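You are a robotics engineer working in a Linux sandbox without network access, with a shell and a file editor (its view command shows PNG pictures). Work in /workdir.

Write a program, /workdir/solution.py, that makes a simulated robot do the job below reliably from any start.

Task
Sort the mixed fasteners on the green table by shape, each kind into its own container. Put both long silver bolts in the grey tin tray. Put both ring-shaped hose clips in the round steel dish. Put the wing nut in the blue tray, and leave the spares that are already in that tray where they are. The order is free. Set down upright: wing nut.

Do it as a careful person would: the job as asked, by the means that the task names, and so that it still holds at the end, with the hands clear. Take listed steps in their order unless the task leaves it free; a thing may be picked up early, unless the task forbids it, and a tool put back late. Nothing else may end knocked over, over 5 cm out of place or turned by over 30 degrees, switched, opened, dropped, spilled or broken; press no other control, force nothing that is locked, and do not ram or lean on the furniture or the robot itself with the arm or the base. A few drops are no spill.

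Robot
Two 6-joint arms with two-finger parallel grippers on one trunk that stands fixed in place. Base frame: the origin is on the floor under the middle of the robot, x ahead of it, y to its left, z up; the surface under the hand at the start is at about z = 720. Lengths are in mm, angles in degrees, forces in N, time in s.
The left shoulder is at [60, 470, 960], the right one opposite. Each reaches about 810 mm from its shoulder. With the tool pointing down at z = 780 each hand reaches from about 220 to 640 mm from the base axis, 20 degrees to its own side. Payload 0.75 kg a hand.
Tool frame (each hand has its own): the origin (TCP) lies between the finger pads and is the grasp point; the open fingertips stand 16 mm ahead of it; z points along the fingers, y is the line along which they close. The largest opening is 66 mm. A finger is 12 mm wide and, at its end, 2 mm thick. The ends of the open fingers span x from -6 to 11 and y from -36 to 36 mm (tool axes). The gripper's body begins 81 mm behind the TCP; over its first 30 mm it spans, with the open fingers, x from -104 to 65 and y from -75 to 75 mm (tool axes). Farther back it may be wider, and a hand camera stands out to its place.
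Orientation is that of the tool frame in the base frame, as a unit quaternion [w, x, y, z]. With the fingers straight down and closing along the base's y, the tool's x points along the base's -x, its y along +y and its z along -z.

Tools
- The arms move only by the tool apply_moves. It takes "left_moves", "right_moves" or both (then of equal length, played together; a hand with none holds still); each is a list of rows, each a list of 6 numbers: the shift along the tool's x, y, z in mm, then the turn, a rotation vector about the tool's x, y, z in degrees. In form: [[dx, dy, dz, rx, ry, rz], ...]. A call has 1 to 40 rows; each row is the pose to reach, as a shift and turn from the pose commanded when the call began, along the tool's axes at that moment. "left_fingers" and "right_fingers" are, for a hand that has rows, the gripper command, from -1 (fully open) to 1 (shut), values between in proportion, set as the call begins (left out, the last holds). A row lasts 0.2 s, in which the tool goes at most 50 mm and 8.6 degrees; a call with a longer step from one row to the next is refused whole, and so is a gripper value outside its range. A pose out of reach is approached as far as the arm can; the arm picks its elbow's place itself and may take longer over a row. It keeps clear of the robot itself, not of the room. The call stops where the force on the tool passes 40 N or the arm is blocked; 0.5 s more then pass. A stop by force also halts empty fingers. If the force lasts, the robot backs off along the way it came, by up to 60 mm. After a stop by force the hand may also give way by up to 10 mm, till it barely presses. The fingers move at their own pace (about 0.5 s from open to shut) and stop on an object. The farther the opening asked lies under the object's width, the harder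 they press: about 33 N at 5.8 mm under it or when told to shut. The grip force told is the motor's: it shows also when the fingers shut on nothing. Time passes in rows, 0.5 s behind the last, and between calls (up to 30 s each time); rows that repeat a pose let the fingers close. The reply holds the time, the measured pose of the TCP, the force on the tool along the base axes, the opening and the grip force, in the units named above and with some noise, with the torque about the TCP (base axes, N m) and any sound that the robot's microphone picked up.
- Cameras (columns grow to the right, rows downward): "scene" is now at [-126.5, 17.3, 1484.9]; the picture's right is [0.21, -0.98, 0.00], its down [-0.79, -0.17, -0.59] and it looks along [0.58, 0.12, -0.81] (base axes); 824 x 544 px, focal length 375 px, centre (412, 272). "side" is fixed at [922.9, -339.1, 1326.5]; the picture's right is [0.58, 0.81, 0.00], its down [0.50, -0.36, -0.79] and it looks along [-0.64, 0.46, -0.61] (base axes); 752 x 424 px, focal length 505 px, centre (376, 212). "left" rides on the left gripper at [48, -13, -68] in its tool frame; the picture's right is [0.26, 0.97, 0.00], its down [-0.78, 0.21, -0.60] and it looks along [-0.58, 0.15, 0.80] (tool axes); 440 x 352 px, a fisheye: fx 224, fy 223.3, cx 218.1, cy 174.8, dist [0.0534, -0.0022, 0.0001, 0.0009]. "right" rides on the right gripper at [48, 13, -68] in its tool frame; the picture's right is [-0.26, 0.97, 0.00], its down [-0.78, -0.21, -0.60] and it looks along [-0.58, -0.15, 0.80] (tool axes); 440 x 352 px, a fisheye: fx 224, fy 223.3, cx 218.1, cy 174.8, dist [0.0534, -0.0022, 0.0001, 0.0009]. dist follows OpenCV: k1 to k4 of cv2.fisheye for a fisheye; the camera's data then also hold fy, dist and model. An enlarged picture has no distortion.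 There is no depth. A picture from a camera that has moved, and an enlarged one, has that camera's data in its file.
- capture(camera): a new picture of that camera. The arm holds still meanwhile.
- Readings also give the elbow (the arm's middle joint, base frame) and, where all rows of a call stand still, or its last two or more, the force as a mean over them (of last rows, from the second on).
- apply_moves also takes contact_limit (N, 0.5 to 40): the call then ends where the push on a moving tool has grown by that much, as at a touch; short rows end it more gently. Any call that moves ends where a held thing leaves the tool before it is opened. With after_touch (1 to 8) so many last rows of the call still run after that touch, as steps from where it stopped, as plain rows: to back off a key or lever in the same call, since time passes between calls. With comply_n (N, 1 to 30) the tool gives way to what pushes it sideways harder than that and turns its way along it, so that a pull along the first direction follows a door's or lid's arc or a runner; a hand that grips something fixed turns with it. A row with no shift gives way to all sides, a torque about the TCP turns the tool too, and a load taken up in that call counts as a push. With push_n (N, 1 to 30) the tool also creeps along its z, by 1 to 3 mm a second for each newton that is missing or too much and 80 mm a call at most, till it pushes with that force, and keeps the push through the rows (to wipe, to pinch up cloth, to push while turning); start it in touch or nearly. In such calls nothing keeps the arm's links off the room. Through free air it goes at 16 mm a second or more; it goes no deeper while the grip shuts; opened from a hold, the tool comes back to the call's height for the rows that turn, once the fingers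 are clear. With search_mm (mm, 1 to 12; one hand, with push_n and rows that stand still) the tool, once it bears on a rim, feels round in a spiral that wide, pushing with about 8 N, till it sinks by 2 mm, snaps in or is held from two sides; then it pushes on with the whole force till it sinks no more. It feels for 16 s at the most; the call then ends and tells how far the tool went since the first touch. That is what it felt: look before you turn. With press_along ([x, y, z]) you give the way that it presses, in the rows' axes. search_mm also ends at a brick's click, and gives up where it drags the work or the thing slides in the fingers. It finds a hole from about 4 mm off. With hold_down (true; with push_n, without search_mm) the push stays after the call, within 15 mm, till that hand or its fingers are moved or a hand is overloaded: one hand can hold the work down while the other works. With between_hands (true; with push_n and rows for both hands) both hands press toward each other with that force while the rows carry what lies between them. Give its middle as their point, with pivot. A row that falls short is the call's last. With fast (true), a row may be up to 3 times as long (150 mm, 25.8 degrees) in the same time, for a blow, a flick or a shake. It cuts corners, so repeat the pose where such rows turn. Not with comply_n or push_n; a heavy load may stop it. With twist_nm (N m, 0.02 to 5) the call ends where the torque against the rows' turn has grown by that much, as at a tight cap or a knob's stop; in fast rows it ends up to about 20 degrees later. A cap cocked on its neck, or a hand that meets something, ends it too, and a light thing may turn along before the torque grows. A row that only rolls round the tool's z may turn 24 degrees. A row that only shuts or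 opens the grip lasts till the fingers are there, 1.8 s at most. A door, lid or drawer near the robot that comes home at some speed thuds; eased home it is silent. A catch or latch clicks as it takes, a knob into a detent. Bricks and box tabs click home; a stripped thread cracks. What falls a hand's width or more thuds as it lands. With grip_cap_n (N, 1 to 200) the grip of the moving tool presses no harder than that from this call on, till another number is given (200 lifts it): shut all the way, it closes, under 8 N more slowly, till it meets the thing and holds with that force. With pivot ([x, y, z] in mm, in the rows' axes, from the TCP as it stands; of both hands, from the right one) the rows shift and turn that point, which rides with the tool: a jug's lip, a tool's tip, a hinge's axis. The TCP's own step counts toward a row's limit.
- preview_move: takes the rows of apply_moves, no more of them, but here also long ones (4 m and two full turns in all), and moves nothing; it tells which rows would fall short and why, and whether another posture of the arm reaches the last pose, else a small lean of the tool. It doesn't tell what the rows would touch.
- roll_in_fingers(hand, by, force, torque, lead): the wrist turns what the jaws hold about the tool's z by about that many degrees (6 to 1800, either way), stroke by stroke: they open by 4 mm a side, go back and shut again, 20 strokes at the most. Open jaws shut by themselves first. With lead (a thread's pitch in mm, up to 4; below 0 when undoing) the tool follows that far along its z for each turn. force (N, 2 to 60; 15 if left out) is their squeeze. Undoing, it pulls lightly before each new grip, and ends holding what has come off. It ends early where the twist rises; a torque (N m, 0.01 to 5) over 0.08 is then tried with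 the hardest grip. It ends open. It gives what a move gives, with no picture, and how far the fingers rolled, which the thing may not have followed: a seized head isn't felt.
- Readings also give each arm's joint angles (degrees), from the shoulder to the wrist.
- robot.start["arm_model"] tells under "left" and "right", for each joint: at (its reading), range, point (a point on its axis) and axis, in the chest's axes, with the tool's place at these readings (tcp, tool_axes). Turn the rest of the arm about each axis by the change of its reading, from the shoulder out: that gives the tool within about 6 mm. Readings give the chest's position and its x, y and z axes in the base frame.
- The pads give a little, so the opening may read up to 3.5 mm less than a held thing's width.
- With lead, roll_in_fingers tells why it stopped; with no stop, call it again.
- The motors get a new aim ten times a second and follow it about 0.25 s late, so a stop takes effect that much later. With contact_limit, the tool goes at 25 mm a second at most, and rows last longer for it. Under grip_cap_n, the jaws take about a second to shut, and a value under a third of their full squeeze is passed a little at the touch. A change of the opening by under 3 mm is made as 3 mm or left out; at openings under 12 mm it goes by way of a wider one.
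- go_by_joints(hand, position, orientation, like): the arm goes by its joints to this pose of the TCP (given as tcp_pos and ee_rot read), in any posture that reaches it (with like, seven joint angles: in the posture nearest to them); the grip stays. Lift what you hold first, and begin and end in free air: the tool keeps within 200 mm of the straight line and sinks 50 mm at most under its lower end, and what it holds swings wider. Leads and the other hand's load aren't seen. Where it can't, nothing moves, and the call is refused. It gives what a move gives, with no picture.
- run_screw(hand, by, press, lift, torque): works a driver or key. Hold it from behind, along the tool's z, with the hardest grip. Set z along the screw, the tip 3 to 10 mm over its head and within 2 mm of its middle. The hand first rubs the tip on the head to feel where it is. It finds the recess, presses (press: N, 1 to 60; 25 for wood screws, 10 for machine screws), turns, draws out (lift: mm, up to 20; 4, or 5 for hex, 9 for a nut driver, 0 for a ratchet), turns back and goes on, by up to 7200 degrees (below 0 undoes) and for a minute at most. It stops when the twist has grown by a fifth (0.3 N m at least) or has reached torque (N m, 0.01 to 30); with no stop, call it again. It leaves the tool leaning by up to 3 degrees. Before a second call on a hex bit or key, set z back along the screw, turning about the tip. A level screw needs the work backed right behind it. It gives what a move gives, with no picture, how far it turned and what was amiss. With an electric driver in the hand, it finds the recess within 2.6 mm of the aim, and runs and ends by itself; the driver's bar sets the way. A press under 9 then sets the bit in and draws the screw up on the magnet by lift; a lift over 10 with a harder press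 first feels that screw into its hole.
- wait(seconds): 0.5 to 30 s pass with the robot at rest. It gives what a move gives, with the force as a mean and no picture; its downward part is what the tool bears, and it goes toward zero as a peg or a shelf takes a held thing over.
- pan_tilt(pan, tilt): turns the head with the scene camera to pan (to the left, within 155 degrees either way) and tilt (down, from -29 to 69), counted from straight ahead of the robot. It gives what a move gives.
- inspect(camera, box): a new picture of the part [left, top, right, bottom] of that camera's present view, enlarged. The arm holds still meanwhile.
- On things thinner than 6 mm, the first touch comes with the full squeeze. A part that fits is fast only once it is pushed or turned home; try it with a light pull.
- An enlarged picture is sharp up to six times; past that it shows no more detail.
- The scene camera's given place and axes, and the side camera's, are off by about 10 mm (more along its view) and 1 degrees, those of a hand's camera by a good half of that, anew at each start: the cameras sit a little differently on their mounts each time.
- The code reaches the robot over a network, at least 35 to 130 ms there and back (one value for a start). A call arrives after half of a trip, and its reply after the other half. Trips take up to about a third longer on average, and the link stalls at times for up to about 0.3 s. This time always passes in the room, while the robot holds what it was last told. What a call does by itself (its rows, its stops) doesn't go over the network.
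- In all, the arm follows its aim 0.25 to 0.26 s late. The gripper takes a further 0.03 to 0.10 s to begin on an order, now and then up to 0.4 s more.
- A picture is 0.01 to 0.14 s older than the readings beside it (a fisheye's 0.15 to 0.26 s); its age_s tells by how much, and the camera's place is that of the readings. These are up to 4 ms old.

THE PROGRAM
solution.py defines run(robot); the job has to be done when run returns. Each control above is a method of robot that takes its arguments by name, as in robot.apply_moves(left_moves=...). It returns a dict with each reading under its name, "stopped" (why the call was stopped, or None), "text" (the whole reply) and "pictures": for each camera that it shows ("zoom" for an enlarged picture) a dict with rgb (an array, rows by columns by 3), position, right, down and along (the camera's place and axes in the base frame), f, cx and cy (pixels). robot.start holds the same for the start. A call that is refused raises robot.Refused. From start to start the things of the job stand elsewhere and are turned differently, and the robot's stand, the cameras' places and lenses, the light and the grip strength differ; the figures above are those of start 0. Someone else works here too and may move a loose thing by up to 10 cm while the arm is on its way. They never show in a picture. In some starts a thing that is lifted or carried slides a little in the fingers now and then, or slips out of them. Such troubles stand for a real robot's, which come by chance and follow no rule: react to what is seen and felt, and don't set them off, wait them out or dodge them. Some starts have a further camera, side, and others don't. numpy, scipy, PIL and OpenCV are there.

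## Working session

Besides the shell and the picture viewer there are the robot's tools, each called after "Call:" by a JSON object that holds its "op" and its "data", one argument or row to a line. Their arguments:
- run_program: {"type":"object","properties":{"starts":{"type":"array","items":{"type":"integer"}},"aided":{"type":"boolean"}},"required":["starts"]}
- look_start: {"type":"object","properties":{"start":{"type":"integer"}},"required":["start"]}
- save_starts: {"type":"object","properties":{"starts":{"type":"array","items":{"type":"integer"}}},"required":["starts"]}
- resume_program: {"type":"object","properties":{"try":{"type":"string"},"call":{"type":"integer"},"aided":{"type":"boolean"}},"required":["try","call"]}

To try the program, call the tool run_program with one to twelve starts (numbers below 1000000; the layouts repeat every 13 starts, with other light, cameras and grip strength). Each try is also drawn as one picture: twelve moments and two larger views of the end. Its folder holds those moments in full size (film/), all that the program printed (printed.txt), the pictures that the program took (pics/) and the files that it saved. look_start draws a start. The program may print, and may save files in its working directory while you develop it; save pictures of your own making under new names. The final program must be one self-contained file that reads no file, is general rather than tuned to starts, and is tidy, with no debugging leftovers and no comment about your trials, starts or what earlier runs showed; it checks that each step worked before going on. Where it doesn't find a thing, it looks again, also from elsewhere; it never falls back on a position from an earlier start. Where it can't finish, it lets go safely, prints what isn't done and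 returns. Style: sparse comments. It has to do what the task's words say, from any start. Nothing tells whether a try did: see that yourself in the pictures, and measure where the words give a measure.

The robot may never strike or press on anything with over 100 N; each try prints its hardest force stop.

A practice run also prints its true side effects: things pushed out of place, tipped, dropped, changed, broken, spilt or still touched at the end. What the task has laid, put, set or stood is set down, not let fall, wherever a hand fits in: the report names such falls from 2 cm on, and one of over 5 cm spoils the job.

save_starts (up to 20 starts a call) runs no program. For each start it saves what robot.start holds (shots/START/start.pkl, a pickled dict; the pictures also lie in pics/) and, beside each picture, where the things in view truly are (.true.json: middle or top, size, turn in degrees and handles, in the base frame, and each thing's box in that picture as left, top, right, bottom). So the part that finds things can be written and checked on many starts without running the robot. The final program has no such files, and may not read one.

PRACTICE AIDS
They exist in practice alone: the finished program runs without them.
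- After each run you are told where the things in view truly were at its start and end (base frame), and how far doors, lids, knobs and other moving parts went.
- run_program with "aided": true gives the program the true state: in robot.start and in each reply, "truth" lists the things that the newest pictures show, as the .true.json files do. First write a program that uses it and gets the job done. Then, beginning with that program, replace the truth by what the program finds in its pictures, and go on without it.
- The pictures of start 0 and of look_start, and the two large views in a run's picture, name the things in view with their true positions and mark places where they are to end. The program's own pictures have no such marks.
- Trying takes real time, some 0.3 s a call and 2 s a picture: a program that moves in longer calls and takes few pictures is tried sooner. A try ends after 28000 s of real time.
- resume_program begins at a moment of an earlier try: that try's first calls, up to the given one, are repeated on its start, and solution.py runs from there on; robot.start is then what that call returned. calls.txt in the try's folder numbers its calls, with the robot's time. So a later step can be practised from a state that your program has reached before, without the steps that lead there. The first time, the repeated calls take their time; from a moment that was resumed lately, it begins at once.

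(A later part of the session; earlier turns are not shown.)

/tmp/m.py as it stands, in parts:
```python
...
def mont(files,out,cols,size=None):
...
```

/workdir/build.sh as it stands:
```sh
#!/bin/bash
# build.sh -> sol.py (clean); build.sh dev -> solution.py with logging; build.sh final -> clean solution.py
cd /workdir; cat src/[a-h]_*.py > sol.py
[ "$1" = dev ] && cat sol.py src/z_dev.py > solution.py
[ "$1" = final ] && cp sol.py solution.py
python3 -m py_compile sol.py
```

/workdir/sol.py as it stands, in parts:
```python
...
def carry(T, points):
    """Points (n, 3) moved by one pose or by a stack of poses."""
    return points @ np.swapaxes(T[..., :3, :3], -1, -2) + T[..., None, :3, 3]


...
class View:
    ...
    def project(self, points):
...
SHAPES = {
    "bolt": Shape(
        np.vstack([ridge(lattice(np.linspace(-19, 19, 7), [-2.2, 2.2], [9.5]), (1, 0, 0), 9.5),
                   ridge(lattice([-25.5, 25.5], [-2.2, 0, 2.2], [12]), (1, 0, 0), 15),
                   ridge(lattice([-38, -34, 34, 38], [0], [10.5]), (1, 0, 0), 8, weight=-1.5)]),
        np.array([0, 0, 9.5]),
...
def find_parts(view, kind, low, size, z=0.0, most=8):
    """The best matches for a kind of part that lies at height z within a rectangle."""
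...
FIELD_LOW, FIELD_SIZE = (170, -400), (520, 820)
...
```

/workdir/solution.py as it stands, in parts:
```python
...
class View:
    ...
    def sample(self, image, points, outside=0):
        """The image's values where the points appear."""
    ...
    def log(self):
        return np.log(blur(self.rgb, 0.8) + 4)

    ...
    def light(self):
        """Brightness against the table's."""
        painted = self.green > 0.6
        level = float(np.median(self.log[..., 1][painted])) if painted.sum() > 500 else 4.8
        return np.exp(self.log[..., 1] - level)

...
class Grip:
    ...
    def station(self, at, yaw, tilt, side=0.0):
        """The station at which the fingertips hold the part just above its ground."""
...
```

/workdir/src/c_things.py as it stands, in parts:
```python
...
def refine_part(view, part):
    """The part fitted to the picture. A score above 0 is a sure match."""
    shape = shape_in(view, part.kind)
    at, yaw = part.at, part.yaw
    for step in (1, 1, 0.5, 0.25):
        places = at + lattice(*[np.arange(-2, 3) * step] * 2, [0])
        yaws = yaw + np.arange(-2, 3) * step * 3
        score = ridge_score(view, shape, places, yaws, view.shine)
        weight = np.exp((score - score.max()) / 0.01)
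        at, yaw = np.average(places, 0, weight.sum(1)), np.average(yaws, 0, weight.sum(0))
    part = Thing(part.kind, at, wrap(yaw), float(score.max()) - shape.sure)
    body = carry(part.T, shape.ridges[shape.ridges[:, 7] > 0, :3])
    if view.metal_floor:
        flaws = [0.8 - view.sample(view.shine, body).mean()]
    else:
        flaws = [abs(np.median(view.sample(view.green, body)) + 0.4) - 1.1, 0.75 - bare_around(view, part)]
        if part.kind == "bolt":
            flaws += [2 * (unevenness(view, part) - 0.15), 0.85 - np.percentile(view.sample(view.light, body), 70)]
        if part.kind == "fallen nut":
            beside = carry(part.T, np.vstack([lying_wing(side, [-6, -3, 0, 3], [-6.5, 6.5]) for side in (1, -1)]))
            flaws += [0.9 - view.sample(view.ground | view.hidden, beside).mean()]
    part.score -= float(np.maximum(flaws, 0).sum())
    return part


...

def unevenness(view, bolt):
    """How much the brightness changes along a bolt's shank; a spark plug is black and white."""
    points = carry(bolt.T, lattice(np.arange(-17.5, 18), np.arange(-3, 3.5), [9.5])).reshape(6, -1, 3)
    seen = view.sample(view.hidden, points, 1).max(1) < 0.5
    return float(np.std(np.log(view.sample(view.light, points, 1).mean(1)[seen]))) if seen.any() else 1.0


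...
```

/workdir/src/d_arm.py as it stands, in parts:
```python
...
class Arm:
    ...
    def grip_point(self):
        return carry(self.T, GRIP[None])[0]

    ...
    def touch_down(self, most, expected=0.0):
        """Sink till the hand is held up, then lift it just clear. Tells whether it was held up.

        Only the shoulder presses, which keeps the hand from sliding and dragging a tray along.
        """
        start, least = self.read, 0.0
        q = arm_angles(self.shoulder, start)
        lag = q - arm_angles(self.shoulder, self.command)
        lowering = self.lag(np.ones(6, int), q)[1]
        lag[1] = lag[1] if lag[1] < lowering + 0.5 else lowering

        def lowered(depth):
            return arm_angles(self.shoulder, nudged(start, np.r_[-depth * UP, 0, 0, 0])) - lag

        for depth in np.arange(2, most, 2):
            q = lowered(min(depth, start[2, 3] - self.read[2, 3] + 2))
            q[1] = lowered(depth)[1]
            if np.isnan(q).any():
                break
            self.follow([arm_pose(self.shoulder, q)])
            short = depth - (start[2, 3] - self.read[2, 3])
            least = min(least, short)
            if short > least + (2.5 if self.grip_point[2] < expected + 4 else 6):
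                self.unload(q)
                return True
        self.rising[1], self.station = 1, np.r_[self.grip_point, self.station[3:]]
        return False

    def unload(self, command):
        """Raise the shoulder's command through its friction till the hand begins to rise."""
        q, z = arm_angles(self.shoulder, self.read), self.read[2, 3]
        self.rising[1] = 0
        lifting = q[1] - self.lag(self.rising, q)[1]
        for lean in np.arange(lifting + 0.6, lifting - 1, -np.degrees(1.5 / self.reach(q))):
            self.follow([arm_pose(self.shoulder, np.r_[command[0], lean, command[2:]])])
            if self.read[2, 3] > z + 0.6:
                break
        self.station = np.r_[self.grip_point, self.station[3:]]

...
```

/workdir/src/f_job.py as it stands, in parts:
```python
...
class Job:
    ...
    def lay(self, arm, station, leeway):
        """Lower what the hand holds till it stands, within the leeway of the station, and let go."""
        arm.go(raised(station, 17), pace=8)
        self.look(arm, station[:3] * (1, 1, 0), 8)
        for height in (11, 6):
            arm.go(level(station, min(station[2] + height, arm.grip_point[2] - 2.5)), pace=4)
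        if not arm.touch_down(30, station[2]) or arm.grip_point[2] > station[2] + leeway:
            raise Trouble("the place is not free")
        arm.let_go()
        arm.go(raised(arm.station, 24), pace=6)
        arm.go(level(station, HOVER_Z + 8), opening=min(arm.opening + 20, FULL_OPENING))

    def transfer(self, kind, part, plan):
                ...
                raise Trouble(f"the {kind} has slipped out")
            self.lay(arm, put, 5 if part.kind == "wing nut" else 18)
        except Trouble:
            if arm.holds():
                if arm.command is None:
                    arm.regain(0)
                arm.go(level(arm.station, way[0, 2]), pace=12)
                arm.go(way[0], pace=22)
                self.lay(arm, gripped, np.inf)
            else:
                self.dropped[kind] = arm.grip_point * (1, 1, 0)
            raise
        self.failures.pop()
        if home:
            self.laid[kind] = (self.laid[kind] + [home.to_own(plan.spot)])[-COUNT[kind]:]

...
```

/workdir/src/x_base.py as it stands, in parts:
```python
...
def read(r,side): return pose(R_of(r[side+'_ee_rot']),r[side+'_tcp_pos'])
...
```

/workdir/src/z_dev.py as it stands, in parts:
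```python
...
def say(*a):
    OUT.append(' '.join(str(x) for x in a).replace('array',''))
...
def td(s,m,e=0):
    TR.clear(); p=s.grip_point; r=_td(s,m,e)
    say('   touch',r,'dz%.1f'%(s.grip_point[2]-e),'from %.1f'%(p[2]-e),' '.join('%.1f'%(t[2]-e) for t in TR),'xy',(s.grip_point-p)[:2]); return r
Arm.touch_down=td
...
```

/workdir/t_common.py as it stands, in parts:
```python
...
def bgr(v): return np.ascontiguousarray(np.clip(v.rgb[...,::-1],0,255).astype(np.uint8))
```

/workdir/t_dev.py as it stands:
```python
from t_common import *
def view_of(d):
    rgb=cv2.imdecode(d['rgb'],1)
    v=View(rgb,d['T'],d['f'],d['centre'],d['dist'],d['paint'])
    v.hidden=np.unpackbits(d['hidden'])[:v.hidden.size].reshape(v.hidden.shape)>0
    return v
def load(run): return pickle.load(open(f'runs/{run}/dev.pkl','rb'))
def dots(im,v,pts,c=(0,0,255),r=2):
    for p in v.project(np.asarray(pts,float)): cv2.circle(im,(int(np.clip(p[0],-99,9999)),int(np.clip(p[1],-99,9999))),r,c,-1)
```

```bash
cd /workdir && cat > edit.py <<'E'
def sub(p, *pairs):
    s=open(p).read()
    for a,b in pairs:
        assert s.count(a)==1,(p,a,s.count(a))
        s=s.replace(a,b)
    open(p,'w').write(s)
E
python3 - <<'E'
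from edit import sub
sub('src/c_things.py',
 ('flaws += [2 * (unevenness(view, part) - 0.15), 0.85 - np.percentile(view.sample(view.light, body), 70)]','flaws += shank_flaws(view, part)'),
 ('''def unevenness(view, bolt):
    """How much the brightness changes along a bolt's shank; a spark plug is black and white."""
''','''def shank_flaws(view, bolt):
    """A bolt's shank is evenly bright; a spark plug is black and white, and a tool's handle is dark."""
'''),
 ('''    return float(np.std(np.log(view.sample(view.light, points, 1).mean(1)[seen]))) if seen.any() else 1.0
''','''    light = view.sample(view.light, points, 1).mean(1)[seen]
    return [2 * (np.log(light).std() - 0.1), 1.5 * (0.95 - light.mean())] if seen.any() else [1.0]
'''))
sub('src/d_arm.py',
 ('then lift it just clear. Tells whether it was held up.','then lift it just clear. Returns the height of the touch.'),
 ('''                self.unload(q)
                return True
''','''                touch = self.grip_point[2]
                self.unload(q)
                return touch
'''),
 ('''        return False

    def unload''','''        return np.inf

    def unload'''),
 ('lifting + 0.6, lifting - 1','lifting + 1.2, lifting - 1'))
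sub('src/f_job.py',
 ('if not arm.touch_down(30, station[2]) or arm.grip_point[2] > station[2] + leeway:','if arm.touch_down(30, station[2]) > station[2] + leeway:'),
 ('self.lay(arm, gripped, np.inf)','self.lay(arm, gripped, 30)'))
sub('src/z_dev.py',("say('   touch',r,","say('   touch','%.1f'%(r-e),"))
E
./build.sh dev; cat src/y_exp2.py >> solution.py
```

```text
(no output)
```

Call:
{"op": "run_program", "data": {
  "starts": [39,40,41,42,43,44],
  "aided": true
}}

```text
start 39: the program ran to its end; ended at 933 s after 794 calls; force stops 0; side effects: none; picture: runs/021_start39/film.png
truly, at the start (base frame, mm): bolt middle [330.0, 65.0, 729.0], turned -72.0 degrees; tin scrap tray middle [449.0, -108.0, 731.0], turned -15.0 degrees; bolt middle [470.0, 35.0, 729.0], turned -180.0 degrees; hose clip middle [304.0, 246.0, 726.0], turned -118.0 degrees; steel parts dish middle [433.0, 237.0, 741.0], turned 89.0 degrees; hose clip middle [460.0, 100.0, 726.0], turned 66.0 degrees; wing nut middle [265.0, 62.0, 730.0], turned -146.0 degrees; blue spares tray middle [624.0, 133.0, 731.0], turned -114.0 degrees; spark plug middle [582.0, -67.0, 728.0], turned 160.0 degrees; clear glass fuse middle [565.0, -190.0, 723.0], turned 110.0 degrees; blown glass fuse middle [595.0, -150.0, 723.0], turned 55.0 degrees; copper wire reel middle [653.0, -47.0, 744.0], turned 100.0 degrees; spare fibre washer middle [589.0, 261.0, 720.0], turned -106.0 degrees; insulating tape middle [645.0, -165.0, 729.0], turned 90.0 degrees; spare fibre washer middle [599.0, 154.0, 722.0], turned -121.0 degrees; solder reel middle [650.0, -230.0, 733.0], turned 120.0 degrees
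truly, at the end (base frame, mm): bolt middle [330.0, 65.0, 729.0], turned -72.0 degrees; tin scrap tray middle [449.0, -108.0, 731.0], turned -15.0 degrees; bolt middle [470.0, 35.0, 729.0], turned -180.0 degrees; hose clip middle [304.0, 246.0, 726.0], turned -118.0 degrees; steel parts dish middle [433.0, 237.0, 741.0], turned 89.0 degrees; hose clip middle [460.0, 100.0, 726.0], turned 66.0 degrees; wing nut middle [588.0, 112.0, 732.0], turned -30.0 degrees; blue spares tray middle [624.0, 133.0, 731.0], turned -114.0 degrees; multimeter dial middle [618.0, 485.0, 751.0], turned to -0.0 degrees (shut -48.0, open 48.0); pliers middle [582.0, -317.0, 728.0], turned 102.0 degrees; pink multimeter middle [615.0, 485.0, 738.0], turned 90.0 degrees; spare fibre washer middle [589.0, 261.0, 720.0], turned -106.0 degrees; black test probe middle [625.0, 385.0, 725.0], turned -180.0 degrees
truly, parts that move: multimeter dial turns from -48 (shut) to 48 (open) degrees: -0 at the start, -0 to -0 on the way, -0 at the end
the left arm did not get there: out of reach
the fallen nut is not where it was
the fallen nut is not where it was
the left arm did not get there: out of reach
the fingers did not get the fallen nut
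the left arm did not get there: out of reach
the left arm did not get there: out of reach
the left arm did not get there: out of reach
the left arm did not get there: out of reach
the left arm did not get there: out of reach
the fingers did not get the fallen nut
 stopped in row 16 (left hand): the held thing left the tool
All parts are in their containers.

start 40: the program ran to its end; ended at 101 s after 85 calls; force stops 0; side effects: none; picture: runs/021_start40/film.png
truly, at the start (base frame, mm): bolt middle [359.0, -246.0, 729.0], turned -166.0 degrees; tin scrap tray middle [463.0, -186.0, 731.0], turned -86.0 degrees; bolt middle [367.0, -151.0, 729.0], turned -76.0 degrees; hose clip middle [277.0, -7.0, 726.0], turned -46.0 degrees; steel parts dish middle [346.0, 198.0, 741.0], turned 170.0 degrees; hose clip middle [354.0, 40.0, 726.0], turned -84.0 degrees; wing nut middle [406.0, -30.0, 730.0], turned -117.0 degrees; blue spares tray middle [605.0, 27.0, 731.0], turned -86.0 degrees; clear glass fuse middle [565.0, -290.0, 723.0], turned 110.0 degrees; blown glass fuse middle [595.0, -250.0, 723.0], turned 55.0 degrees; spark plug middle [582.0, -168.0, 728.0], turned 160.0 degrees; pliers middle [582.0, -418.0, 728.0], turned 102.0 degrees; insulating tape middle [645.0, -265.0, 729.0], turned 90.0 degrees; solder reel middle [650.0, -330.0, 733.0], turned 120.0 degrees; copper wire reel middle [653.0, -147.0, 744.0], turned 100.0 degrees; flux pot lid middle [685.0, -205.0, 723.0], turned 90.0 degrees
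truly, at the end (base frame, mm): bolt middle [359.0, -246.0, 729.0], turned -166.0 degrees; tin scrap tray middle [463.0, -186.0, 731.0], turned -86.0 degrees; bolt middle [367.0, -151.0, 729.0], turned -76.0 degrees; hose clip middle [277.0, -7.0, 726.0], turned -46.0 degrees; steel parts dish middle [346.0, 198.0, 741.0], turned 170.0 degrees; hose clip middle [354.0, 40.0, 726.0], turned -84.0 degrees; wing nut middle [602.0, 72.0, 732.0], turned -21.0 degrees; blue spares tray middle [605.0, 27.0, 731.0], turned -86.0 degrees; pliers middle [582.0, -418.0, 728.0], turned 102.0 degrees; clear glass fuse middle [565.0, -290.0, 723.0], turned 110.0 degrees; multimeter dial middle [618.0, 385.0, 751.0], turned to -0.0 degrees (shut -48.0, open 48.0); pink multimeter middle [615.0, 385.0, 738.0], turned 90.0 degrees
truly, parts that move: multimeter dial turns from -48 (shut) to 48 (open) degrees: -0 at the start, -0 to -0 on the way, -0 at the end; top left parts cabinet drawer slides from 0 (shut) to 125 (open) mm: 0 at the start, 0 to 0 on the way, 0 at the end; second left parts cabinet drawer slides from 0 (shut) to 125 (open) mm: 0 at the start, 0 to 0 on the way, 0 at the end
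All parts are in their containers.

start 41: the program ran to its end; ended at 253 s after 219 calls; force stops 0; side effects: none; picture: runs/021_start41/film.png
truly, at the start (base frame, mm): bolt middle [273.0, 27.0, 729.0], turned -110.0 degrees; tin scrap tray middle [388.0, -118.0, 731.0], turned -164.0 degrees; bolt middle [490.0, 24.0, 729.0], turned -7.0 degrees; hose clip middle [353.0, 278.0, 726.0], turned 75.0 degrees; steel parts dish middle [526.0, 259.0, 744.0], turned -7.0 degrees; hose clip middle [429.0, 141.0, 726.0], turned 91.0 degrees; wing nut middle [324.0, 36.0, 730.0], turned -179.0 degrees; blue spares tray middle [595.0, 80.0, 731.0], turned 90.0 degrees; yellow spare coil middle [567.0, 79.0, 733.0], turned 84.0 degrees; blue spare coil middle [567.0, 25.0, 733.0], turned 98.0 degrees; spark plug middle [582.0, -67.0, 728.0], turned 160.0 degrees; clear glass fuse middle [565.0, -190.0, 723.0], turned 110.0 degrees; blown glass fuse middle [595.0, -150.0, 723.0], turned 55.0 degrees; black test probe middle [625.0, 385.0, 725.0], turned -180.0 degrees; spare fibre washer middle [626.0, 71.0, 722.0], turned 83.0 degrees; spare fibre washer middle [628.0, 25.0, 722.0], turned 95.0 degrees
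truly, at the end (base frame, mm): bolt middle [273.0, 27.0, 729.0], turned -110.0 degrees; tin scrap tray middle [388.0, -118.0, 731.0], turned -164.0 degrees; bolt middle [490.0, 24.0, 729.0], turned -7.0 degrees; hose clip middle [353.0, 278.0, 726.0], turned 75.0 degrees; steel parts dish middle [526.0, 259.0, 744.0], turned -7.0 degrees; hose clip middle [429.0, 141.0, 726.0], turned 91.0 degrees; wing nut middle [585.0, 125.0, 732.0], turned -20.0 degrees; blue spares tray middle [595.0, 80.0, 731.0], turned 90.0 degrees; multimeter dial middle [618.0, 485.0, 751.0], turned to -0.0 degrees (shut -48.0, open 48.0); pink multimeter middle [615.0, 485.0, 738.0], turned 90.0 degrees; pliers middle [582.0, -317.0, 728.0], turned 102.0 degrees; black test probe middle [625.0, 385.0, 725.0], turned -180.0 degrees
truly, parts that move: multimeter dial turns from -48 (shut) to 48 (open) degrees: -0 at the start, -0 to -0 on the way, -0 at the end
the hand does not settle over the fallen nut
the fingers did not get the fallen nut
All parts are in their containers.

start 42: the program ran to its end; ended at 301 s after 243 calls; force stops 0; side effects: none; picture: runs/021_start42/film.png
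truly, at the start (base frame, mm): bolt middle [268.0, -183.0, 729.0], turned -136.0 degrees; tin scrap tray middle [429.0, -291.0, 731.0], turned 92.0 degrees; bolt middle [397.0, -50.0, 729.0], turned -20.0 degrees; hose clip middle [300.0, 161.0, 726.0], turned 141.0 degrees; steel parts dish middle [435.0, 169.0, 741.0], turned 167.0 degrees; hose clip middle [280.0, 1.0, 726.0], turned 13.0 degrees; wing nut middle [234.0, -110.0, 730.0], turned -5.0 degrees; blue spares tray middle [601.0, -17.0, 731.0], turned 11.0 degrees; clear glass fuse middle [515.0, -290.0, 723.0], turned 110.0 degrees; blown glass fuse middle [545.0, -250.0, 723.0], turned 55.0 degrees; spark plug middle [532.0, -168.0, 728.0], turned 160.0 degrees; insulating tape middle [595.0, -265.0, 729.0], turned 90.0 degrees; solder reel middle [600.0, -330.0, 733.0], turned 120.0 degrees; copper wire reel middle [603.0, -147.0, 744.0], turned 100.0 degrees; pliers middle [532.0, -418.0, 728.0], turned 102.0 degrees; flux pot lid middle [635.0, -205.0, 723.0], turned 90.0 degrees
truly, at the end (base frame, mm): bolt middle [268.0, -183.0, 729.0], turned -136.0 degrees; tin scrap tray middle [429.0, -291.0, 731.0], turned 92.0 degrees; bolt middle [397.0, -50.0, 729.0], turned -20.0 degrees; hose clip middle [300.0, 161.0, 726.0], turned 141.0 degrees; steel parts dish middle [435.0, 169.0, 741.0], turned 167.0 degrees; hose clip middle [280.0, 1.0, 726.0], turned 13.0 degrees; wing nut middle [574.0, -30.0, 732.0], turned 30.0 degrees; blue spares tray middle [601.0, -17.0, 731.0], turned 11.0 degrees; multimeter dial middle [568.0, 385.0, 751.0], turned to -0.0 degrees (shut -48.0, open 48.0); pliers middle [532.0, -418.0, 728.0], turned 102.0 degrees; pink multimeter middle [565.0, 385.0, 738.0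], turned 90.0 degrees; clear glass fuse middle [515.0, -290.0, 723.0], turned 110.0 degrees; top left parts cabinet drawer middle [524.0, 761.0, 968.0], slid to 0.0 (shut 0.0, open 125.0); red test probe middle [575.0, 490.0, 725.0], turned 180.0 degrees; blown glass fuse middle [545.0, -250.0, 723.0], turned 55.0 degrees; black test probe middle [575.0, 285.0, 725.0], turned -180.0 degrees
truly, parts that move: multimeter dial turns from -48 (shut) to 48 (open) degrees: -0 at the start, -0 to -0 on the way, -0 at the end; top left parts cabinet drawer slides from 0 (shut) to 125 (open) mm: 0 at the start, 0 to 0 on the way, 0 at the end; second left parts cabinet drawer slides from 0 (shut) to 125 (open) mm: 0 at the start, 0 to 0 on the way, 0 at the end
the fingers did not get the fallen nut
the fingers did not get the fallen nut
All parts are in their containers.

start 43: the program ran to its end; ended at 343 s after 284 calls; force stops 0; side effects: none; picture: runs/021_start43/film.png
truly, at the start (base frame, mm): bolt middle [230.0, -33.0, 729.0], turned 87.0 degrees; tin scrap tray middle [354.0, -166.0, 731.0], turned 76.0 degrees; bolt middle [398.0, -45.0, 729.0], turned 129.0 degrees; hose clip middle [300.0, 168.0, 726.0], turned -100.0 degrees; steel parts dish middle [359.0, 308.0, 741.0], turned -65.0 degrees; hose clip middle [391.0, 49.0, 726.0], turned -52.0 degrees; wing nut middle [451.0, 113.0, 730.0], turned -85.0 degrees; blue spares tray middle [592.0, 82.0, 731.0], turned 10.0 degrees; clear glass fuse middle [515.0, -190.0, 723.0], turned 110.0 degrees; spark plug middle [532.0, -68.0, 728.0], turned 160.0 degrees; blown glass fuse middle [545.0, -150.0, 723.0], turned 55.0 degrees; insulating tape middle [595.0, -165.0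, 729.0], turned 90.0 degrees; copper wire reel middle [603.0, -47.0, 744.0], turned 100.0 degrees; solder reel middle [600.0, -230.0, 733.0], turned 120.0 degrees; spare fibre washer middle [544.0, 40.0, 722.0], turned 15.0 degrees; flux pot lid middle [635.0, -105.0, 723.0], turned 90.0 degrees
truly, at the end (base frame, mm): bolt middle [230.0, -33.0, 729.0], turned 87.0 degrees; tin scrap tray middle [354.0, -166.0, 731.0], turned 76.0 degrees; bolt middle [398.0, -45.0, 729.0], turned 129.0 degrees; hose clip middle [300.0, 168.0, 726.0], turned -100.0 degrees; steel parts dish middle [347.0, 366.0, 741.0], turned -61.0 degrees; hose clip middle [391.0, 49.0, 726.0], turned -52.0 degrees; wing nut middle [627.0, 58.0, 732.0], turned 148.0 degrees; blue spares tray middle [593.0, 81.0, 731.0], turned 11.0 degrees; multimeter dial middle [568.0, 485.0, 751.0], turned to -0.0 degrees (shut -48.0, open 48.0); pliers middle [532.0, -318.0, 728.0], turned 102.0 degrees; pink multimeter middle [565.0, 485.0, 738.0], turned 90.0 degrees; black test probe middle [575.0, 385.0, 725.0], turned -180.0 degrees; clear glass fuse middle [515.0, -190.0, 723.0], turned 110.0 degrees; red test probe middle [575.0, 590.0, 725.0], turned 180.0 degrees; solder reel middle [600.0, -230.0, 733.0], turned 120.0 degrees
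truly, parts that move: multimeter dial turns from -48 (shut) to 48 (open) degrees: -0 at the start, -0 to -0 on the way, -0 at the end
the left arm did not get there: out of reach
the left arm did not get there: out of reach
All parts are in their containers.

start 44: the program ran to its end; ended at 220 s after 176 calls; force stops 0; side effects: none; picture: runs/021_start44/film.png
truly, at the start (base frame, mm): bolt middle [219.0, -11.0, 729.0], turned 92.0 degrees; tin scrap tray middle [339.0, -226.0, 731.0], turned 138.0 degrees; bolt middle [439.0, -32.0, 729.0], turned -32.0 degrees; hose clip middle [318.0, 101.0, 726.0], turned -93.0 degrees; steel parts dish middle [385.0, 259.0, 741.0], turned -6.0 degrees; hose clip middle [409.0, 132.0, 726.0], turned -104.0 degrees; wing nut middle [341.0, -38.0, 730.0], turned 34.0 degrees; blue spares tray middle [580.0, 72.0, 732.0], turned -120.0 degrees; spark plug middle [532.0, -118.0, 728.0], turned 160.0 degrees; spare fibre washer middle [558.0, 95.0, 724.0], turned -127.0 degrees; clear glass fuse middle [515.0, -240.0, 723.0], turned 110.0 degrees; blown glass fuse middle [545.0, -200.0, 723.0], turned 55.0 degrees; black test probe middle [575.0, 335.0, 725.0], turned -180.0 degrees; copper wire reel middle [603.0, -97.0, 744.0], turned 100.0 degrees; blue spare coil middle [633.0, 106.0, 734.0], turned -112.0 degrees; yellow spare coil middle [605.0, 59.0, 734.0], turned -126.0 degrees
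truly, at the end (base frame, mm): bolt middle [219.0, -11.0, 729.0], turned 92.0 degrees; tin scrap tray middle [339.0, -226.0, 731.0], turned 138.0 degrees; bolt middle [439.0, -32.0, 729.0], turned -32.0 degrees; hose clip middle [318.0, 101.0, 726.0], turned -93.0 degrees; steel parts dish middle [385.0, 259.0, 741.0], turned -6.0 degrees; hose clip middle [409.0, 132.0, 726.0], turned -104.0 degrees; wing nut middle [548.0, 50.0, 732.0], turned 141.0 degrees; blue spares tray middle [580.0, 72.0, 731.0], turned -120.0 degrees; multimeter dial middle [568.0, 435.0, 751.0], turned to -0.0 degrees (shut -48.0, open 48.0); pliers middle [532.0, -368.0, 728.0], turned 102.0 degrees; pink multimeter middle [565.0, 435.0, 738.0], turned 90.0 degrees; clear glass fuse middle [515.0, -240.0, 723.0], turned 110.0 degrees; black test probe middle [575.0, 335.0, 725.0], turned -180.0 degrees; red test probe middle [575.0, 540.0, 725.0], turned 180.0 degrees; solder reel middle [600.0, -280.0, 733.0], turned 120.0 degrees; blown glass fuse middle [545.0, -200.0, 723.0], turned 55.0 degrees
truly, parts that move: multimeter dial turns from -48 (shut) to 48 (open) degrees: -0 at the start, -0 to -0 on the way, -0 at the end; top left parts cabinet drawer slides from 0 (shut) to 125 (open) mm: 0 at the start, 0 to 0 on the way, 0 at the end
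All parts are in their containers.
```

```bash
cd /workdir && for s in 39 43; do echo == $s; grep -E "plan|truth|>>|!|fingers 0" runs/021_start$s/dev.txt | cut -c1-170; done | head -100
```

```text
== 39
   truth [([265.0, 62.0, 730.0], -146.0, 0)]
 plan wing nut left 27 [ 272.   68.    9. -145.   24.    0.] [602. 111.  11. -30.  24.   0.] wing nut [36. 36.]
   fingers 0 ->11.5 [275.8  68.    8.8]
   truth [([283.0, 83.0, 725.0], -37.0, 114)]
 plan fallen nut left 87 [287.  84.   7. -37.   0.   0.] [300. 154.   7. -60.   0.   0.] fallen nut [30. 30.]
   fingers 0 ->10.2 [284.4  85.1   6.3]
   truth [([304.0, 148.0, 726.0], -50.0, 90)]
 plan fallen nut left 52 [316. 158.   9.  40. -36.   0.] [370. -20.  17.  -0.  57.   0.] wing nut [52. 52.]
   fingers 0 ->36.2 [316.2 152.8   8.6]
>> the left arm did not get there: out of reach; looking again
   truth [([306.0, 148.0, 725.0], -57.0, 114)]
 plan fallen nut left 121 [330.  82.   7. -83.   0.   0.] [280.  14.   7. -60.   0.   0.] fallen nut [30. 30.]
>> the fallen nut is not where it was; looking again
   truth [([306.0, 148.0, 725.0], -57.0, 114)]
 plan fallen nut left 129 [330.  82.   8. -83. -20.   0.] [279.  36.   8. -70. -20.   0.] fallen nut [30. 30.]
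>> the fallen nut is not where it was; looking again
   truth [([306.0, 148.0, 725.0], -57.0, 114)]
 plan fallen nut left 48 [317. 156.   9.  35. -40.   0.] [350. -60.  17. -10.  57.   0.] wing nut [52. 52.]
   fingers 0 ->36.2 [321.2 153.3   9.3]
>> the left arm did not get there: out of reach; looking again
   truth [([305.0, 140.0, 725.0], -59.0, 114)]
 plan fallen nut left 47 [316. 148.   9.  31. -40.   0.] [330. -40.  17.   0.  57.   0.] wing nut [52. 52.]
   fingers 0 ->0.0 [316.1 147.6  13.1]
>> the fingers did not get the fallen nut; looking again
   truth [([328.0, 156.0, 726.0], -67.0, 90)]
 plan fallen nut left 76 [340. 164.   7.  22.   0.   0.] [308. 162.   7. -50.   0.   0.] fallen nut [30. 30.]
   fingers 0 ->36.2 [339.3 159.5   6.7]
   truth [([302.0, 160.0, 726.0], -145.0, 90)]
 plan fallen nut left 45 [313. 164.   9. -59. -40.   0.] [ 330. -100.   17.  -20.   57.    0.] wing nut [52. 52.]
   fingers 0 ->36.5 [311.1 162.9   9.1]
>> the left arm did not get there: out of reach; looking again
   truth [([304.0, 152.0, 725.0], -145.0, 114)]
 plan fallen nut left 44 [314. 156.   9. -56. -40.   0.] [330. -40.  17.   0.  57.   0.] wing nut [52. 52.]
   fingers 0 ->36.5 [313.4 153.8   8.5]
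  ! 393 apply_moves  ['the left wrist leant on something, up to 8 N']
  ! 394 apply_moves  ['the left wrist leant on something, up to 6 N']
>> the left arm did not get there: out of reach; looking again
   truth [([303.0, 148.0, 725.0], -146.0, 114)]
 plan fallen nut left 46 [312. 152.   9. -58. -40.   0.] [330. -80.  17. -10.  57.   0.] wing nut [52. 52.]
   fingers 0 ->36.2 [313.6 150.7   8.2]
  ! 449 apply_moves  ['the left wrist leant on something, up to 4 N']
  ! 450 apply_moves  ['the left wrist leant on something, up to 7 N']
>> the left arm did not get there: out of reach; looking again
   truth [([303.0, 146.0, 725.0], -147.0, 114)]
 plan fallen nut left 47 [312. 150.   9. -59. -40.   0.] [310. -20.  17.  10.  57.   0.] wing nut [52. 52.]
   fingers 0 ->36.2 [314.  149.3   8.6]
  ! 500 apply_moves  ['the left wrist leant on something, up to 5 N']
  ! 502 apply_moves  ['the left wrist leant on something, up to 14 N']
  ! 503 apply_moves  ['the left wrist leant on something, up to 14 N']
>> the left arm did not get there: out of reach; looking again
   truth [([304.0, 143.0, 725.0], -146.0, 114)]
 plan fallen nut left 48 [314. 147.   9. -58. -40.   0.] [ 290. -100.   17. -120.   57.    0.] wing nut [52. 52.]
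   fingers 0 ->36.2 [316.3 145.5   8.6]
   truth [([291.0, -89.0, 725.0], 143.0, 114)]
 plan fallen nut left 52 [302. -80.   9.  54. -40.   0.] [350. -20.  17.  -0.  57.   0.] wing nut [52. 52.]
   fingers 0 ->36.5 [304.3 -82.5  10.2]
>> the left arm did not get there: out of reach; looking again
   truth [([295.0, -91.0, 725.0], 139.0, 114)]
 plan fallen nut left 58 [306. -83.   9.  48. -40.   0.] [330.   0.  17.  10.  57.   0.] wing nut [52. 52.]
   fingers 0 ->7.7 [303.9 -89.3  15.1]
>> the fingers did not get the fallen nut; looking again
   truth [([303.0, -85.0, 726.0], 164.0, 90)]
 plan fallen nut left 68 [314. -76.   9.  75. -36.   0.] [330.   0.  17.  10.  57.   0.] wing nut [52. 52.]
   fingers 0 ->34.9 [311.3 -80.3   9.5]
  ! 661 apply_moves  ['the left wrist leant on something, up to 4 N']
  ! 664 apply_moves stopped in row 16 (left hand): the held thing left the tool; the comma []
>> the left arm did not get there: stopped in row 16 (left hand): the held thing left the tool; looking again
   truth [([276.0, -44.0, 726.0], 58.0, 90)]
 plan fallen nut left 79 [282. -36.   7. -31.   0.   0.] [332. -42.   7. -50.   0.   0.] fallen nut [30. 30.]
   fingers 0 ->36.5 [282.  -40.8   9.1]
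   truth [([323.0, -46.0, 725.0], 42.0, 114)]
 plan fallen nut right 48 [329. -37.   9. 132. -40.   0.] [290. 160.  17. 100.  57.   0.] wing nut [52. 52.]
   fingers 0 ->35.8 [329.6 -33.9   8.9]
   truth [([282.0, 156.0, 730.0], -1.0, 0)]
 plan wing nut left 23 [287. 163.   8.  -1.  18.   0.] [595. 118.  10. -30.  18.   0.] wing nut [54. 36.]
   fingers 0 ->11.5 [286.  165.    7.9]
   truth [([588.0, 112.0, 732.0], -30.0, 0)]
>> All parts are in their containers.
== 43
   truth [([451.0, 113.0, 730.0], -85.0, 0)]
 plan wing nut left 46 [441. 103.   9. -85.  39.   0.] [616.  53.  11. -40.  39.   0.] wing nut [36. 36.]
   fingers 0 ->11.7 [441.1 103.1   8.5]
   truth [([481.0, 114.0, 725.0], -111.0, 114)]
 plan fallen nut left 85 [476. 103.   7. -21.   0.   0.] [369. 182.   7. -60.   0.   0.] fallen nut [54. 54.]
   fingers 0 ->36.7 [477.6 100.7   5.9]
   truth [([379.0, 192.0, 725.0], -148.0, 114)]
 plan fallen nut left 49 [373. 179.   9. -59. -40.   0.] [310. -40.  17.  10.  57.   0.] wing nut [54. 52.]
   fingers 0 ->36.3 [374.4 176.9   8.5]
  ! 114 apply_moves  ['the left wrist leant on something, up to 9 N']
>> the left arm did not get there: out of reach; looking again
   truth [([388.0, 199.0, 725.0], -147.0, 114)]
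 plan fallen nut left 54 [382. 186.   9. -58. -36.   0.] [290. -60.  17.   0.  57.   0.] wing nut [52. 52.]
   fingers 0 ->36.3 [382.8 184.2   7.4]
  ! 167 apply_moves  ['the left wrist leant on something, up to 8 N']
>> the left arm did not get there: out of reach; looking again
   truth [([400.0, 207.0, 726.0], -147.0, 90)]
 plan fallen nut left 67 [396. 195.   9. -60. -32.   0.] [ 410.  100.   17. -120.   57.    0.] wing nut [52. 52.]
   fingers 0 ->36.7 [393.8 194.3   7.7]
   truth [([422.0, 106.0, 730.0], 150.0, 0)]
```

```bash
cd /workdir && for s in 41 42; do echo == $s; sed -n '/^spot/,$p' runs/021_start$s/dev.txt | grep -v "^survey\|searched" | cut -c1-140 | head -48; done
```

```text
== 41
spot [327.4  25.3  26.  -59.3  18.  -50. ] -138.38183675468454
   fingers 21.6 ->21.6 [329.4  24.8  26. ]
   truth [([306.0, 28.0, 726.0], 93.0, 90)]
 plan fallen nut left 94 [318.  17.   7. -76.   0.   0.] [339.  88.   7. -50.   0.   0.] fallen nut [30. 30.]
   look 50 z62 err [0.6 3.1 0.9] dfix [ 2.6  1.4  1.1 -0.7 -0.9  0.2] w25.7
   look 52 z27 err [ 0.8 -0.2  1.8] dfix [-0.2 -0.1 -0.7 -0.  -0.2 -0. ] w25.7
   look 56 z7 err [1.7 0.1 3.5] dfix NOREG w25.7
   look 58 z7 err [2.1 2.6 3.5] dfix NOREG w25.7
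   look 60 z7 err [ 1.6 -1.5  2.3] dfix NOREG w25.7
   look 62 z7 err [ 3.3 -1.8  1.9] dfix NOREG w25.9
   look 64 z7 err [ 2.7 -1.8  1.9] dfix NOREG w25.9
   look 66 z7 err [ 2.6 -1.9  1.8] dfix NOREG w25.9
   look 68 z7 err [ 2.6 -1.8  1.8] dfix NOREG w25.9
>> the hand does not settle over the fallen nut; looking again
   truth [([304.0, 28.0, 725.0], 93.0, 114)]
 plan fallen nut left 96 [307.  16.   8.  -2. -20.   0.] [352.  40.   8.  10. -20.   0.] fallen nut [30. 30.]
   look 80 z62 err [ 0.2 -1.1 -4. ] dfix [ 0.7 -1.  -0.1  0.   0.4  0.4] w55.6
   look 82 z28 err [-0.4  2.5 -3.6] dfix [ 0.4 -0.1 -0.   0.  -0.1  0.1] w55.6
   look 86 z8 err [ 0.1  0.7 -0.3] dfix NOREG w55.6
   touch 0.9 dz2.1 from 1.5 0.9 0.9 2.1 xy [ 1.5 -1.9]
   fingers 0 ->13.8 [311.5  13.7  13. ]
   fingers 50 ->50.0 [311.8  13.4  13.2]
>> the fingers did not get the fallen nut; looking again
   truth [([295.0, 27.0, 725.0], 62.0, 114)]
 plan fallen nut right 113 [307.  13.   8.  61.   0.  12.] [360. -46.   7.  60.   0.   0.] fallen nut [34. 34.]
   look 102 z62 err [ 1.3 -4.   4.5] dfix [ 2.5 -0.2  2.9 -0.7  0.8  0.2] w25.9
   look 104 z28 err [-2.   1.1 -2.3] dfix [-0.   0.6 -0.2 -0.  -0.3 -0.3] w25.9
   look 108 z8 err [ 0.1 -0.6  0.9] dfix NOREG w25.9
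   fingers 0 ->8.9 [306.6  13.8   8.7]
   look 112 z43 err [ 0.9  0.1 -1.2] dfix [-1.2 -1.9 -2.9  0.3 -0.2 -0.2] w8.9
   look 114 z24 err [ 0.3 -0.9  2.8] dfix [ 0.1 -0.1  0.3 -0.3  0.1 -0.1] w8.9
   touch 1.6 dz2.3 from 5.0 2.5 1.7 1.6 1.6 1.6 1.9 2.0 2.1 2.3 xy [0.1 0.9]
   fingers 21 ->20.8 [360.9 -46.1   9.2]
   truth [([347.0, -33.0, 726.0], 59.0, 90)]
 plan fallen nut right 43 [351. -43.   9. 147. -40.   0.] [350.  80.  17. 110.  57.   0.] wing nut [52. 52.]
   look 139 z62 err [-3.1  7.1 -8.1] dfix [-1.  -7.7 -6.4 -0.5 -0.2 -0.2] w55.9
   look 141 z29 err [-0.6  0.  -0.3] dfix [-0.   0.7  0.1  0.2  0.   0.1] w55.9
   look 145 z9 err [-1.1 -0.8  0.3] dfix [ 0.1  0.7 -0.   0.1  0.1 -0. ] w55.9
   touch 1.1 dz2.1 from 2.1 1.1 1.1 1.3 2.1 xy [-0.2  1.7]
   fingers 0 ->36.5 [351.4 -40.    9.4]
   look 154 z61 err [ -1.2 -13.8  14.2] dfix [13.9  5.1 15.1 -0.2  0.7  1. ] w36.5
   look 156 z34 err [ 0.8 -2.6  1. ] dfix [ 1.2  1.1 -1.1 -0.  -0.1 -0.3] w36.5
   touch -4.5 dz-3.7 from 5.6 3.9 3.3 -0.3 -1.8 -4.5 -4.4 -4.5 -4.5 -4.3 -4.1 -4.4 -4.2 -3.7 xy [0.9 1.4]
   fingers 50 ->50.5 [349.6  82.3  14.1]
   truth [([342.0, 97.0, 730.0], 23.0, 0)]
 plan wing nut left 22 [346.  86.   8.  23.  18.   0.] [591. 113.  10. -20.  18.   0.] wing nut [36. 36.]
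   look 185 z62 err [-2.8 -0.   1.2] dfix [-2.8 -0.4 -0.7  0.6  1.  -0.6] w30.8
   look 187 z28 err [-0.1  1.4 -2.1] dfix [ 0.  -0.5 -0.   0.   0.1 -0. ] w30.8
== 42
spot [ 256.4 -105.4   26.   115.5   34.    50. ] -141.59419465730775
   fingers 21.4 ->21.4 [ 258.1 -104.3   26.5]
   truth [([243.0, -102.0, 725.0], -68.0, 114)]
 plan fallen nut right 60 [267. -96.   9.  22. -32.   0.] [370.  80.  17.  10.  57.   0.] wing nut [52. 52.]
   look 53 z62 err [-0.8  5.8  1.6] dfix [-2.4  0.   2.1  0.2 -0.6 -0. ] w56.4
   look 55 z29 err [-2.1 -0.4 -1. ] dfix [-0.2 -0.4 -0.5  0.  -0.1 -0. ] w56.4
   look 59 z9 err [2.1 0.9 0.2] dfix [ 0.6  0.3 -0.4 -0.4 -0.5 -0. ] w56.4
   touch 1.2 dz1.8 from 2.0 1.3 1.2 1.8 xy [1.9 0.9]
   fingers 0 ->0.0 [271.9 -93.4   9.2]
   fingers 50 ->49.6 [271.9 -93.3   9.3]
>> the fingers did not get the fallen nut; looking again
   truth [([223.0, -110.0, 725.0], 59.0, 114)]
   fingers 66.0 ->65.6 [ 295.4 -187.2  126.5]
   look 75 z130 err [-6.8 -0.8 -2.3] dfix [-0.4 -0.7  1.3  1.3  0.9 -0.1] w65.6
   fingers 66.0 ->65.6 [ 232.8 -114.1  125.6]
   look 78 z130 err [-4.7 -0.1 -5.1] dfix [-0.5 -0.4 -1.  -0.1  0.1  0.1] w65.6
 plan fallen nut right 91 [ 240. -103.    8.  -31.  -20.    0.] [ 352. -202.    8.  -40.  -20.    0.] fallen nut [30. 30.]
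   look 81 z62 err [0.1 3.3 0.6] dfix [ 1.7  2.5  1.  -1.4 -0.  -0.1] w55.6
   look 83 z28 err [ 0.8 -0.4 -1.4] dfix [ 0.4 -0.3 -0.4 -0.2  0.1 -0.2] w55.6
   look 87 z8 err [-0.5  1.3  1.4] dfix [ 0.2 -0.6 -0.   0.5  0.2 -0. ] w55.6
   touch 2.0 dz2.6 from 3.2 2.0 2.0 2.0 2.0 2.4 2.6 xy [0.5 1.8]
   fingers 0 ->29.6 [243.5 -99.3  12.2]
   fingers 50 ->50.3 [243.9 -98.3  12.1]
>> the fingers did not get the fallen nut; looking again
   truth [([221.0, -108.0, 726.0], 31.0, 90)]
   fingers 66.0 ->66.0 [ 295.  -186.4  126.6]
   look 106 z130 err [-7.5  0.3 -2.9] dfix [-1.9 -1.4  0.5  1.3 -0.4  0.3] w66.0
   fingers 66.0 ->66.0 [ 232.2 -108.9  125.6]
   look 109 z130 err [-4.8 -0.1 -5.2] dfix [-0.4 -0.  -0.9 -0.1  0.2  0. ] w66.0
 plan fallen nut right 99 [ 246. -106.    8.   34.  -20.    0.] [ 338. -109.    8.   40.  -20.    0.] fallen nut [30. 30.]
   look 112 z62 err [0.2 1.3 0.5] dfix [ 0.6  0.6  0.6 -0.4 -0.6  0.2] w26.0
   look 114 z28 err [ 1.  -0.7 -1.2] dfix NOREG w26.0
   look 118 z8 err [0.3 1.1 0.5] dfix NOREG w25.8
   fingers 0 ->10.2 [ 245.5 -105.4    9. ]
   look 122 z39 err [-1.   0.7 -0.5] dfix [-0.3 -0.3 -0.4  0.1  0.1 -0.2] w10.0
   look 124 z26 err [ 2.1 -0.5 -2. ] dfix [ 0.  -0.2 -0.2  0.1  0.   0.1] w9.9
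   touch -1.0 dz-0.4 from 7.3 5.1 3.6 1.4 -0.8 -1.0 -1.0 -1.0 -1.0 -0.9 -0.4 xy [-0.8 -1.6]
   fingers 21 ->20.7 [ 338.4 -107.2    8.2]
   truth [([313.0, -112.0, 726.0], 34.0, 90)]
 plan fallen nut right 43 [ 332. -104.    9.  124.  -40.    0.] [350. 100.  17. 110.  57.   0.] wing nut [52. 52.]
   look 150 z62 err [-1.7  0.4 -1.4] dfix [ 0.  -1.1 -0.9  0.6  0.4  0.2] w55.8
   look 152 z29 err [ 0.  -0.2 -2.8] dfix [-0.1 -0.3 -0.2  0.  -0.1 -0. ] w55.8
   look 156 z9 err [ 1.6 -2.1  1.7] dfix [ 0.4  0.1  0.1  0.1 -0.  -0. ] w55.8
   look 158 z9 err [ 0.8  0.1 -0.1] dfix [-0.2 -0.2 -0.1 -0.   0.   0. ] w55.6
   touch 2.1 dz4.4 from 1.7 2.1 2.1 2.0 2.0 2.1 2.1 2.1 2.1 2.2 2.4 4.4 xy [1.5 2.5]
   fingers 0 ->36.6 [ 331.6 -100.8   11.9]
   look 174 z64 err [-1.1 -2.8  0.6] dfix [ 3.  -0.2  0.5 -0.8  1.4  0.3] w36.6
   look 176 z34 err [-0.9  1.7 -3.4] dfix [ 0.5 -0.1 -0.1 -0.1  0.1  0.1] w36.6
```

```bash
cd /workdir && awk '/290. -100.   17. -120/{f=1} f{print; if(++n>14) exit}' runs/021_start39/dev.txt | cut -c1-150; sed -n '110,118p' runs/021_start43/calls.txt | cut -c1-200; grep -n "leant" -B3 -A6 runs/021_start43/dev.txt | cut -c1-150 | head -24; cat > /tmp/a.py <<'E'
import sys; sys.path.insert(0,'/workdir')
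from t_dev import *
T=[e for e in load('021_start39') if e[0]=='top']; ims=[]
for i in (3,):
    v=view_of(T[i][1]); r=find_parts(v,'fallen nut',FIELD_LOW,FIELD_SIZE,most=3); print([(p.at,round(p.yaw),round(p.score,2)) for p in r])
    im=bgr(v)
    for p in r: dots(im,v,carry(p.T,SHAPES[p.kind].ridges[:,:3]),r=1)
    u=v.project(np.array([[320,115,0.]]))[0].astype(int); ims.append(cv2.resize(im[u[1]-90:u[1]+90,u[0]-130:u[0]+130],None,fx=3,fy=3))
ims.append(cv2.imread('start0/pics/000_side.png'))
mont(ims,'v/a.png',2)
E
python3 /tmp/a.py
```

```text
 plan fallen nut left 48 [314. 147.   9. -58. -40.   0.] [ 290. -100.   17. -120.   57.    0.] wing nut [52. 52.]
   look 532 z62 err [ 1.3 -0.5  5. ] dfix [-0.9 -0.3  2.7 -2.2  1.  -0.3] w56.0
   look 534 z29 err [ 0.1 -1.1 -2.1] dfix [ 0.3  0.  -0.2 -0.2  0.2  0. ] w56.0
   look 538 z9 err [ 0.4  0.3 -0.7] dfix [-0.  -0.2 -0.1  0.2 -0.   0.1] w56.0
   touch 0.6 dz1.6 from 1.1 0.7 0.6 0.6 1.0 1.6 xy [ 1.9 -2. ]
   fingers 0 ->36.2 [316.3 145.5   8.6]
   look 548 z61 err [-1.4 -0.4 -2.3] dfix [ 1.5  1.9 -2.3 -0.4 -1.6 -0.2] w36.2
   look 550 z34 err [-0.8  2.4  0.4] dfix [-0.1 -0.2  0.9 -0.1  0.1 -0.1] w36.2
   touch 3.2 dz4.6 from 4.6 4.6 3.2 3.7 4.6 xy [ 0.2 -0.7]
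   fingers 50 ->50.2 [ 290.3 -101.1   21.5]
survey 567 t664 [('bolt', ([479.,  41.]), 0.18), ('bolt', ([337.,  71.]), 0.18), ('hose', ([314., 250.]), 0.23), ('hose', ([462., 109.]), 0.13), ('fal
   truth [([291.0, -89.0, 725.0], 143.0, 114)]
 plan fallen nut left 52 [302. -80.   9.  54. -40.   0.] [350. -20.  17.  -0.  57.   0.] wing nut [52. 52.]
   look 570 z62 err [-2.7  0.2 -1.3] dfix [ 0.2 -1.5  0.6  0.9 -0.2 -0.1] w56.0
   look 572 z29 err [-2.   0.3  0.2] dfix [ 0.2  0.4  0.2 -0.  -0.   0. ] w56.0
110 139.0 s apply_moves
111 140.2 s apply_moves
112 141.1 s go_by_joints
113 142.0 s apply_moves
114 146.4 s apply_moves
115 148.2 s apply_moves
116 148.3 s inspect
117 149.5 s apply_moves
118 150.7 s apply_moves
31-   touch 0.3 dz1.1 from 0.9 0.3 0.3 0.3 1.1 xy [ 2.2 -2.3]
32-   fingers 0 ->36.3 [374.4 176.9   8.5]
33-   look 109 z60 err [-8.  -4.8  3.8] dfix [-7.6 -5.3  4.8 -3.3  1.7 -1.1] w36.3
34:  ! 114 apply_moves  ['the left wrist leant on something, up to 9 N']
35-   look 116 z25 err [-1.2  0.6  1.1] dfix NOREG w36.3
36-   touch 5.1 dz6.5 from 5.4 5.2 5.2 5.1 5.1 4.7 4.8 4.8 4.8 4.8 4.8 4.9 4.9 5.3 5.5 6.5 xy [ 1.8 -2.3]
37-   fingers 50 ->50.3 [374.  177.9  15.2]
38->> the left arm did not get there: out of reach; looking again
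39-survey 144 t172 [('bolt', ([388., -55.]), 0.18), ('hose', ([295., 157.]), 0.23), ('hose', ([384.,  42.]), 0.2), ('fall', ([383., 184.]), 0.13)] in 
40-   truth [([388.0, 199.0, 725.0], -147.0, 114)]
--
45-   touch -0.1 dz0.8 from 0.6 0.0 -0.1 -0.1 0.8 xy [ 1.8 -2. ]
46-   fingers 0 ->36.3 [382.8 184.2   7.4]
47-   look 162 z59 err [-9.  -5.6  4.4] dfix [-8.8 -5.2  5.2 -3.4  2.  -1.1] w36.3
48:  ! 167 apply_moves  ['the left wrist leant on something, up to 8 N']
49-   look 169 z24 err [-0.1  2.   1.8] dfix NOREG w36.3
50-   touch 5.8 dz6.7 from 6.4 6.3 6.0 5.8 5.8 5.8 5.8 5.8 5.8 6.0 5.9 5.9 6.1 6.2 6.7 xy [ 2.3 -2.8]
51-   fingers 50 ->50.3 [385.  184.1  14.2]
52->> the left arm did not get there: out of reach; looking again
53-survey 196 t234 [('bolt', ([388., -55.]), 0.18), ('hose', ([295., 157.]), 0.22), ('hose', ([384.,  42.]), 0.22), ('fall', ([397., 192.]), 0.15)] in
54-   truth [([400.0, 207.0, 726.0], -147.0, 90)]
[(array([342.3,  83.8,   0. ]), 7, 0.01), (array([318.8, 157.3,   0. ]), 33, -0.02), (array([ 648.8, -222.4,    0. ]), -9, -0.22)]
```

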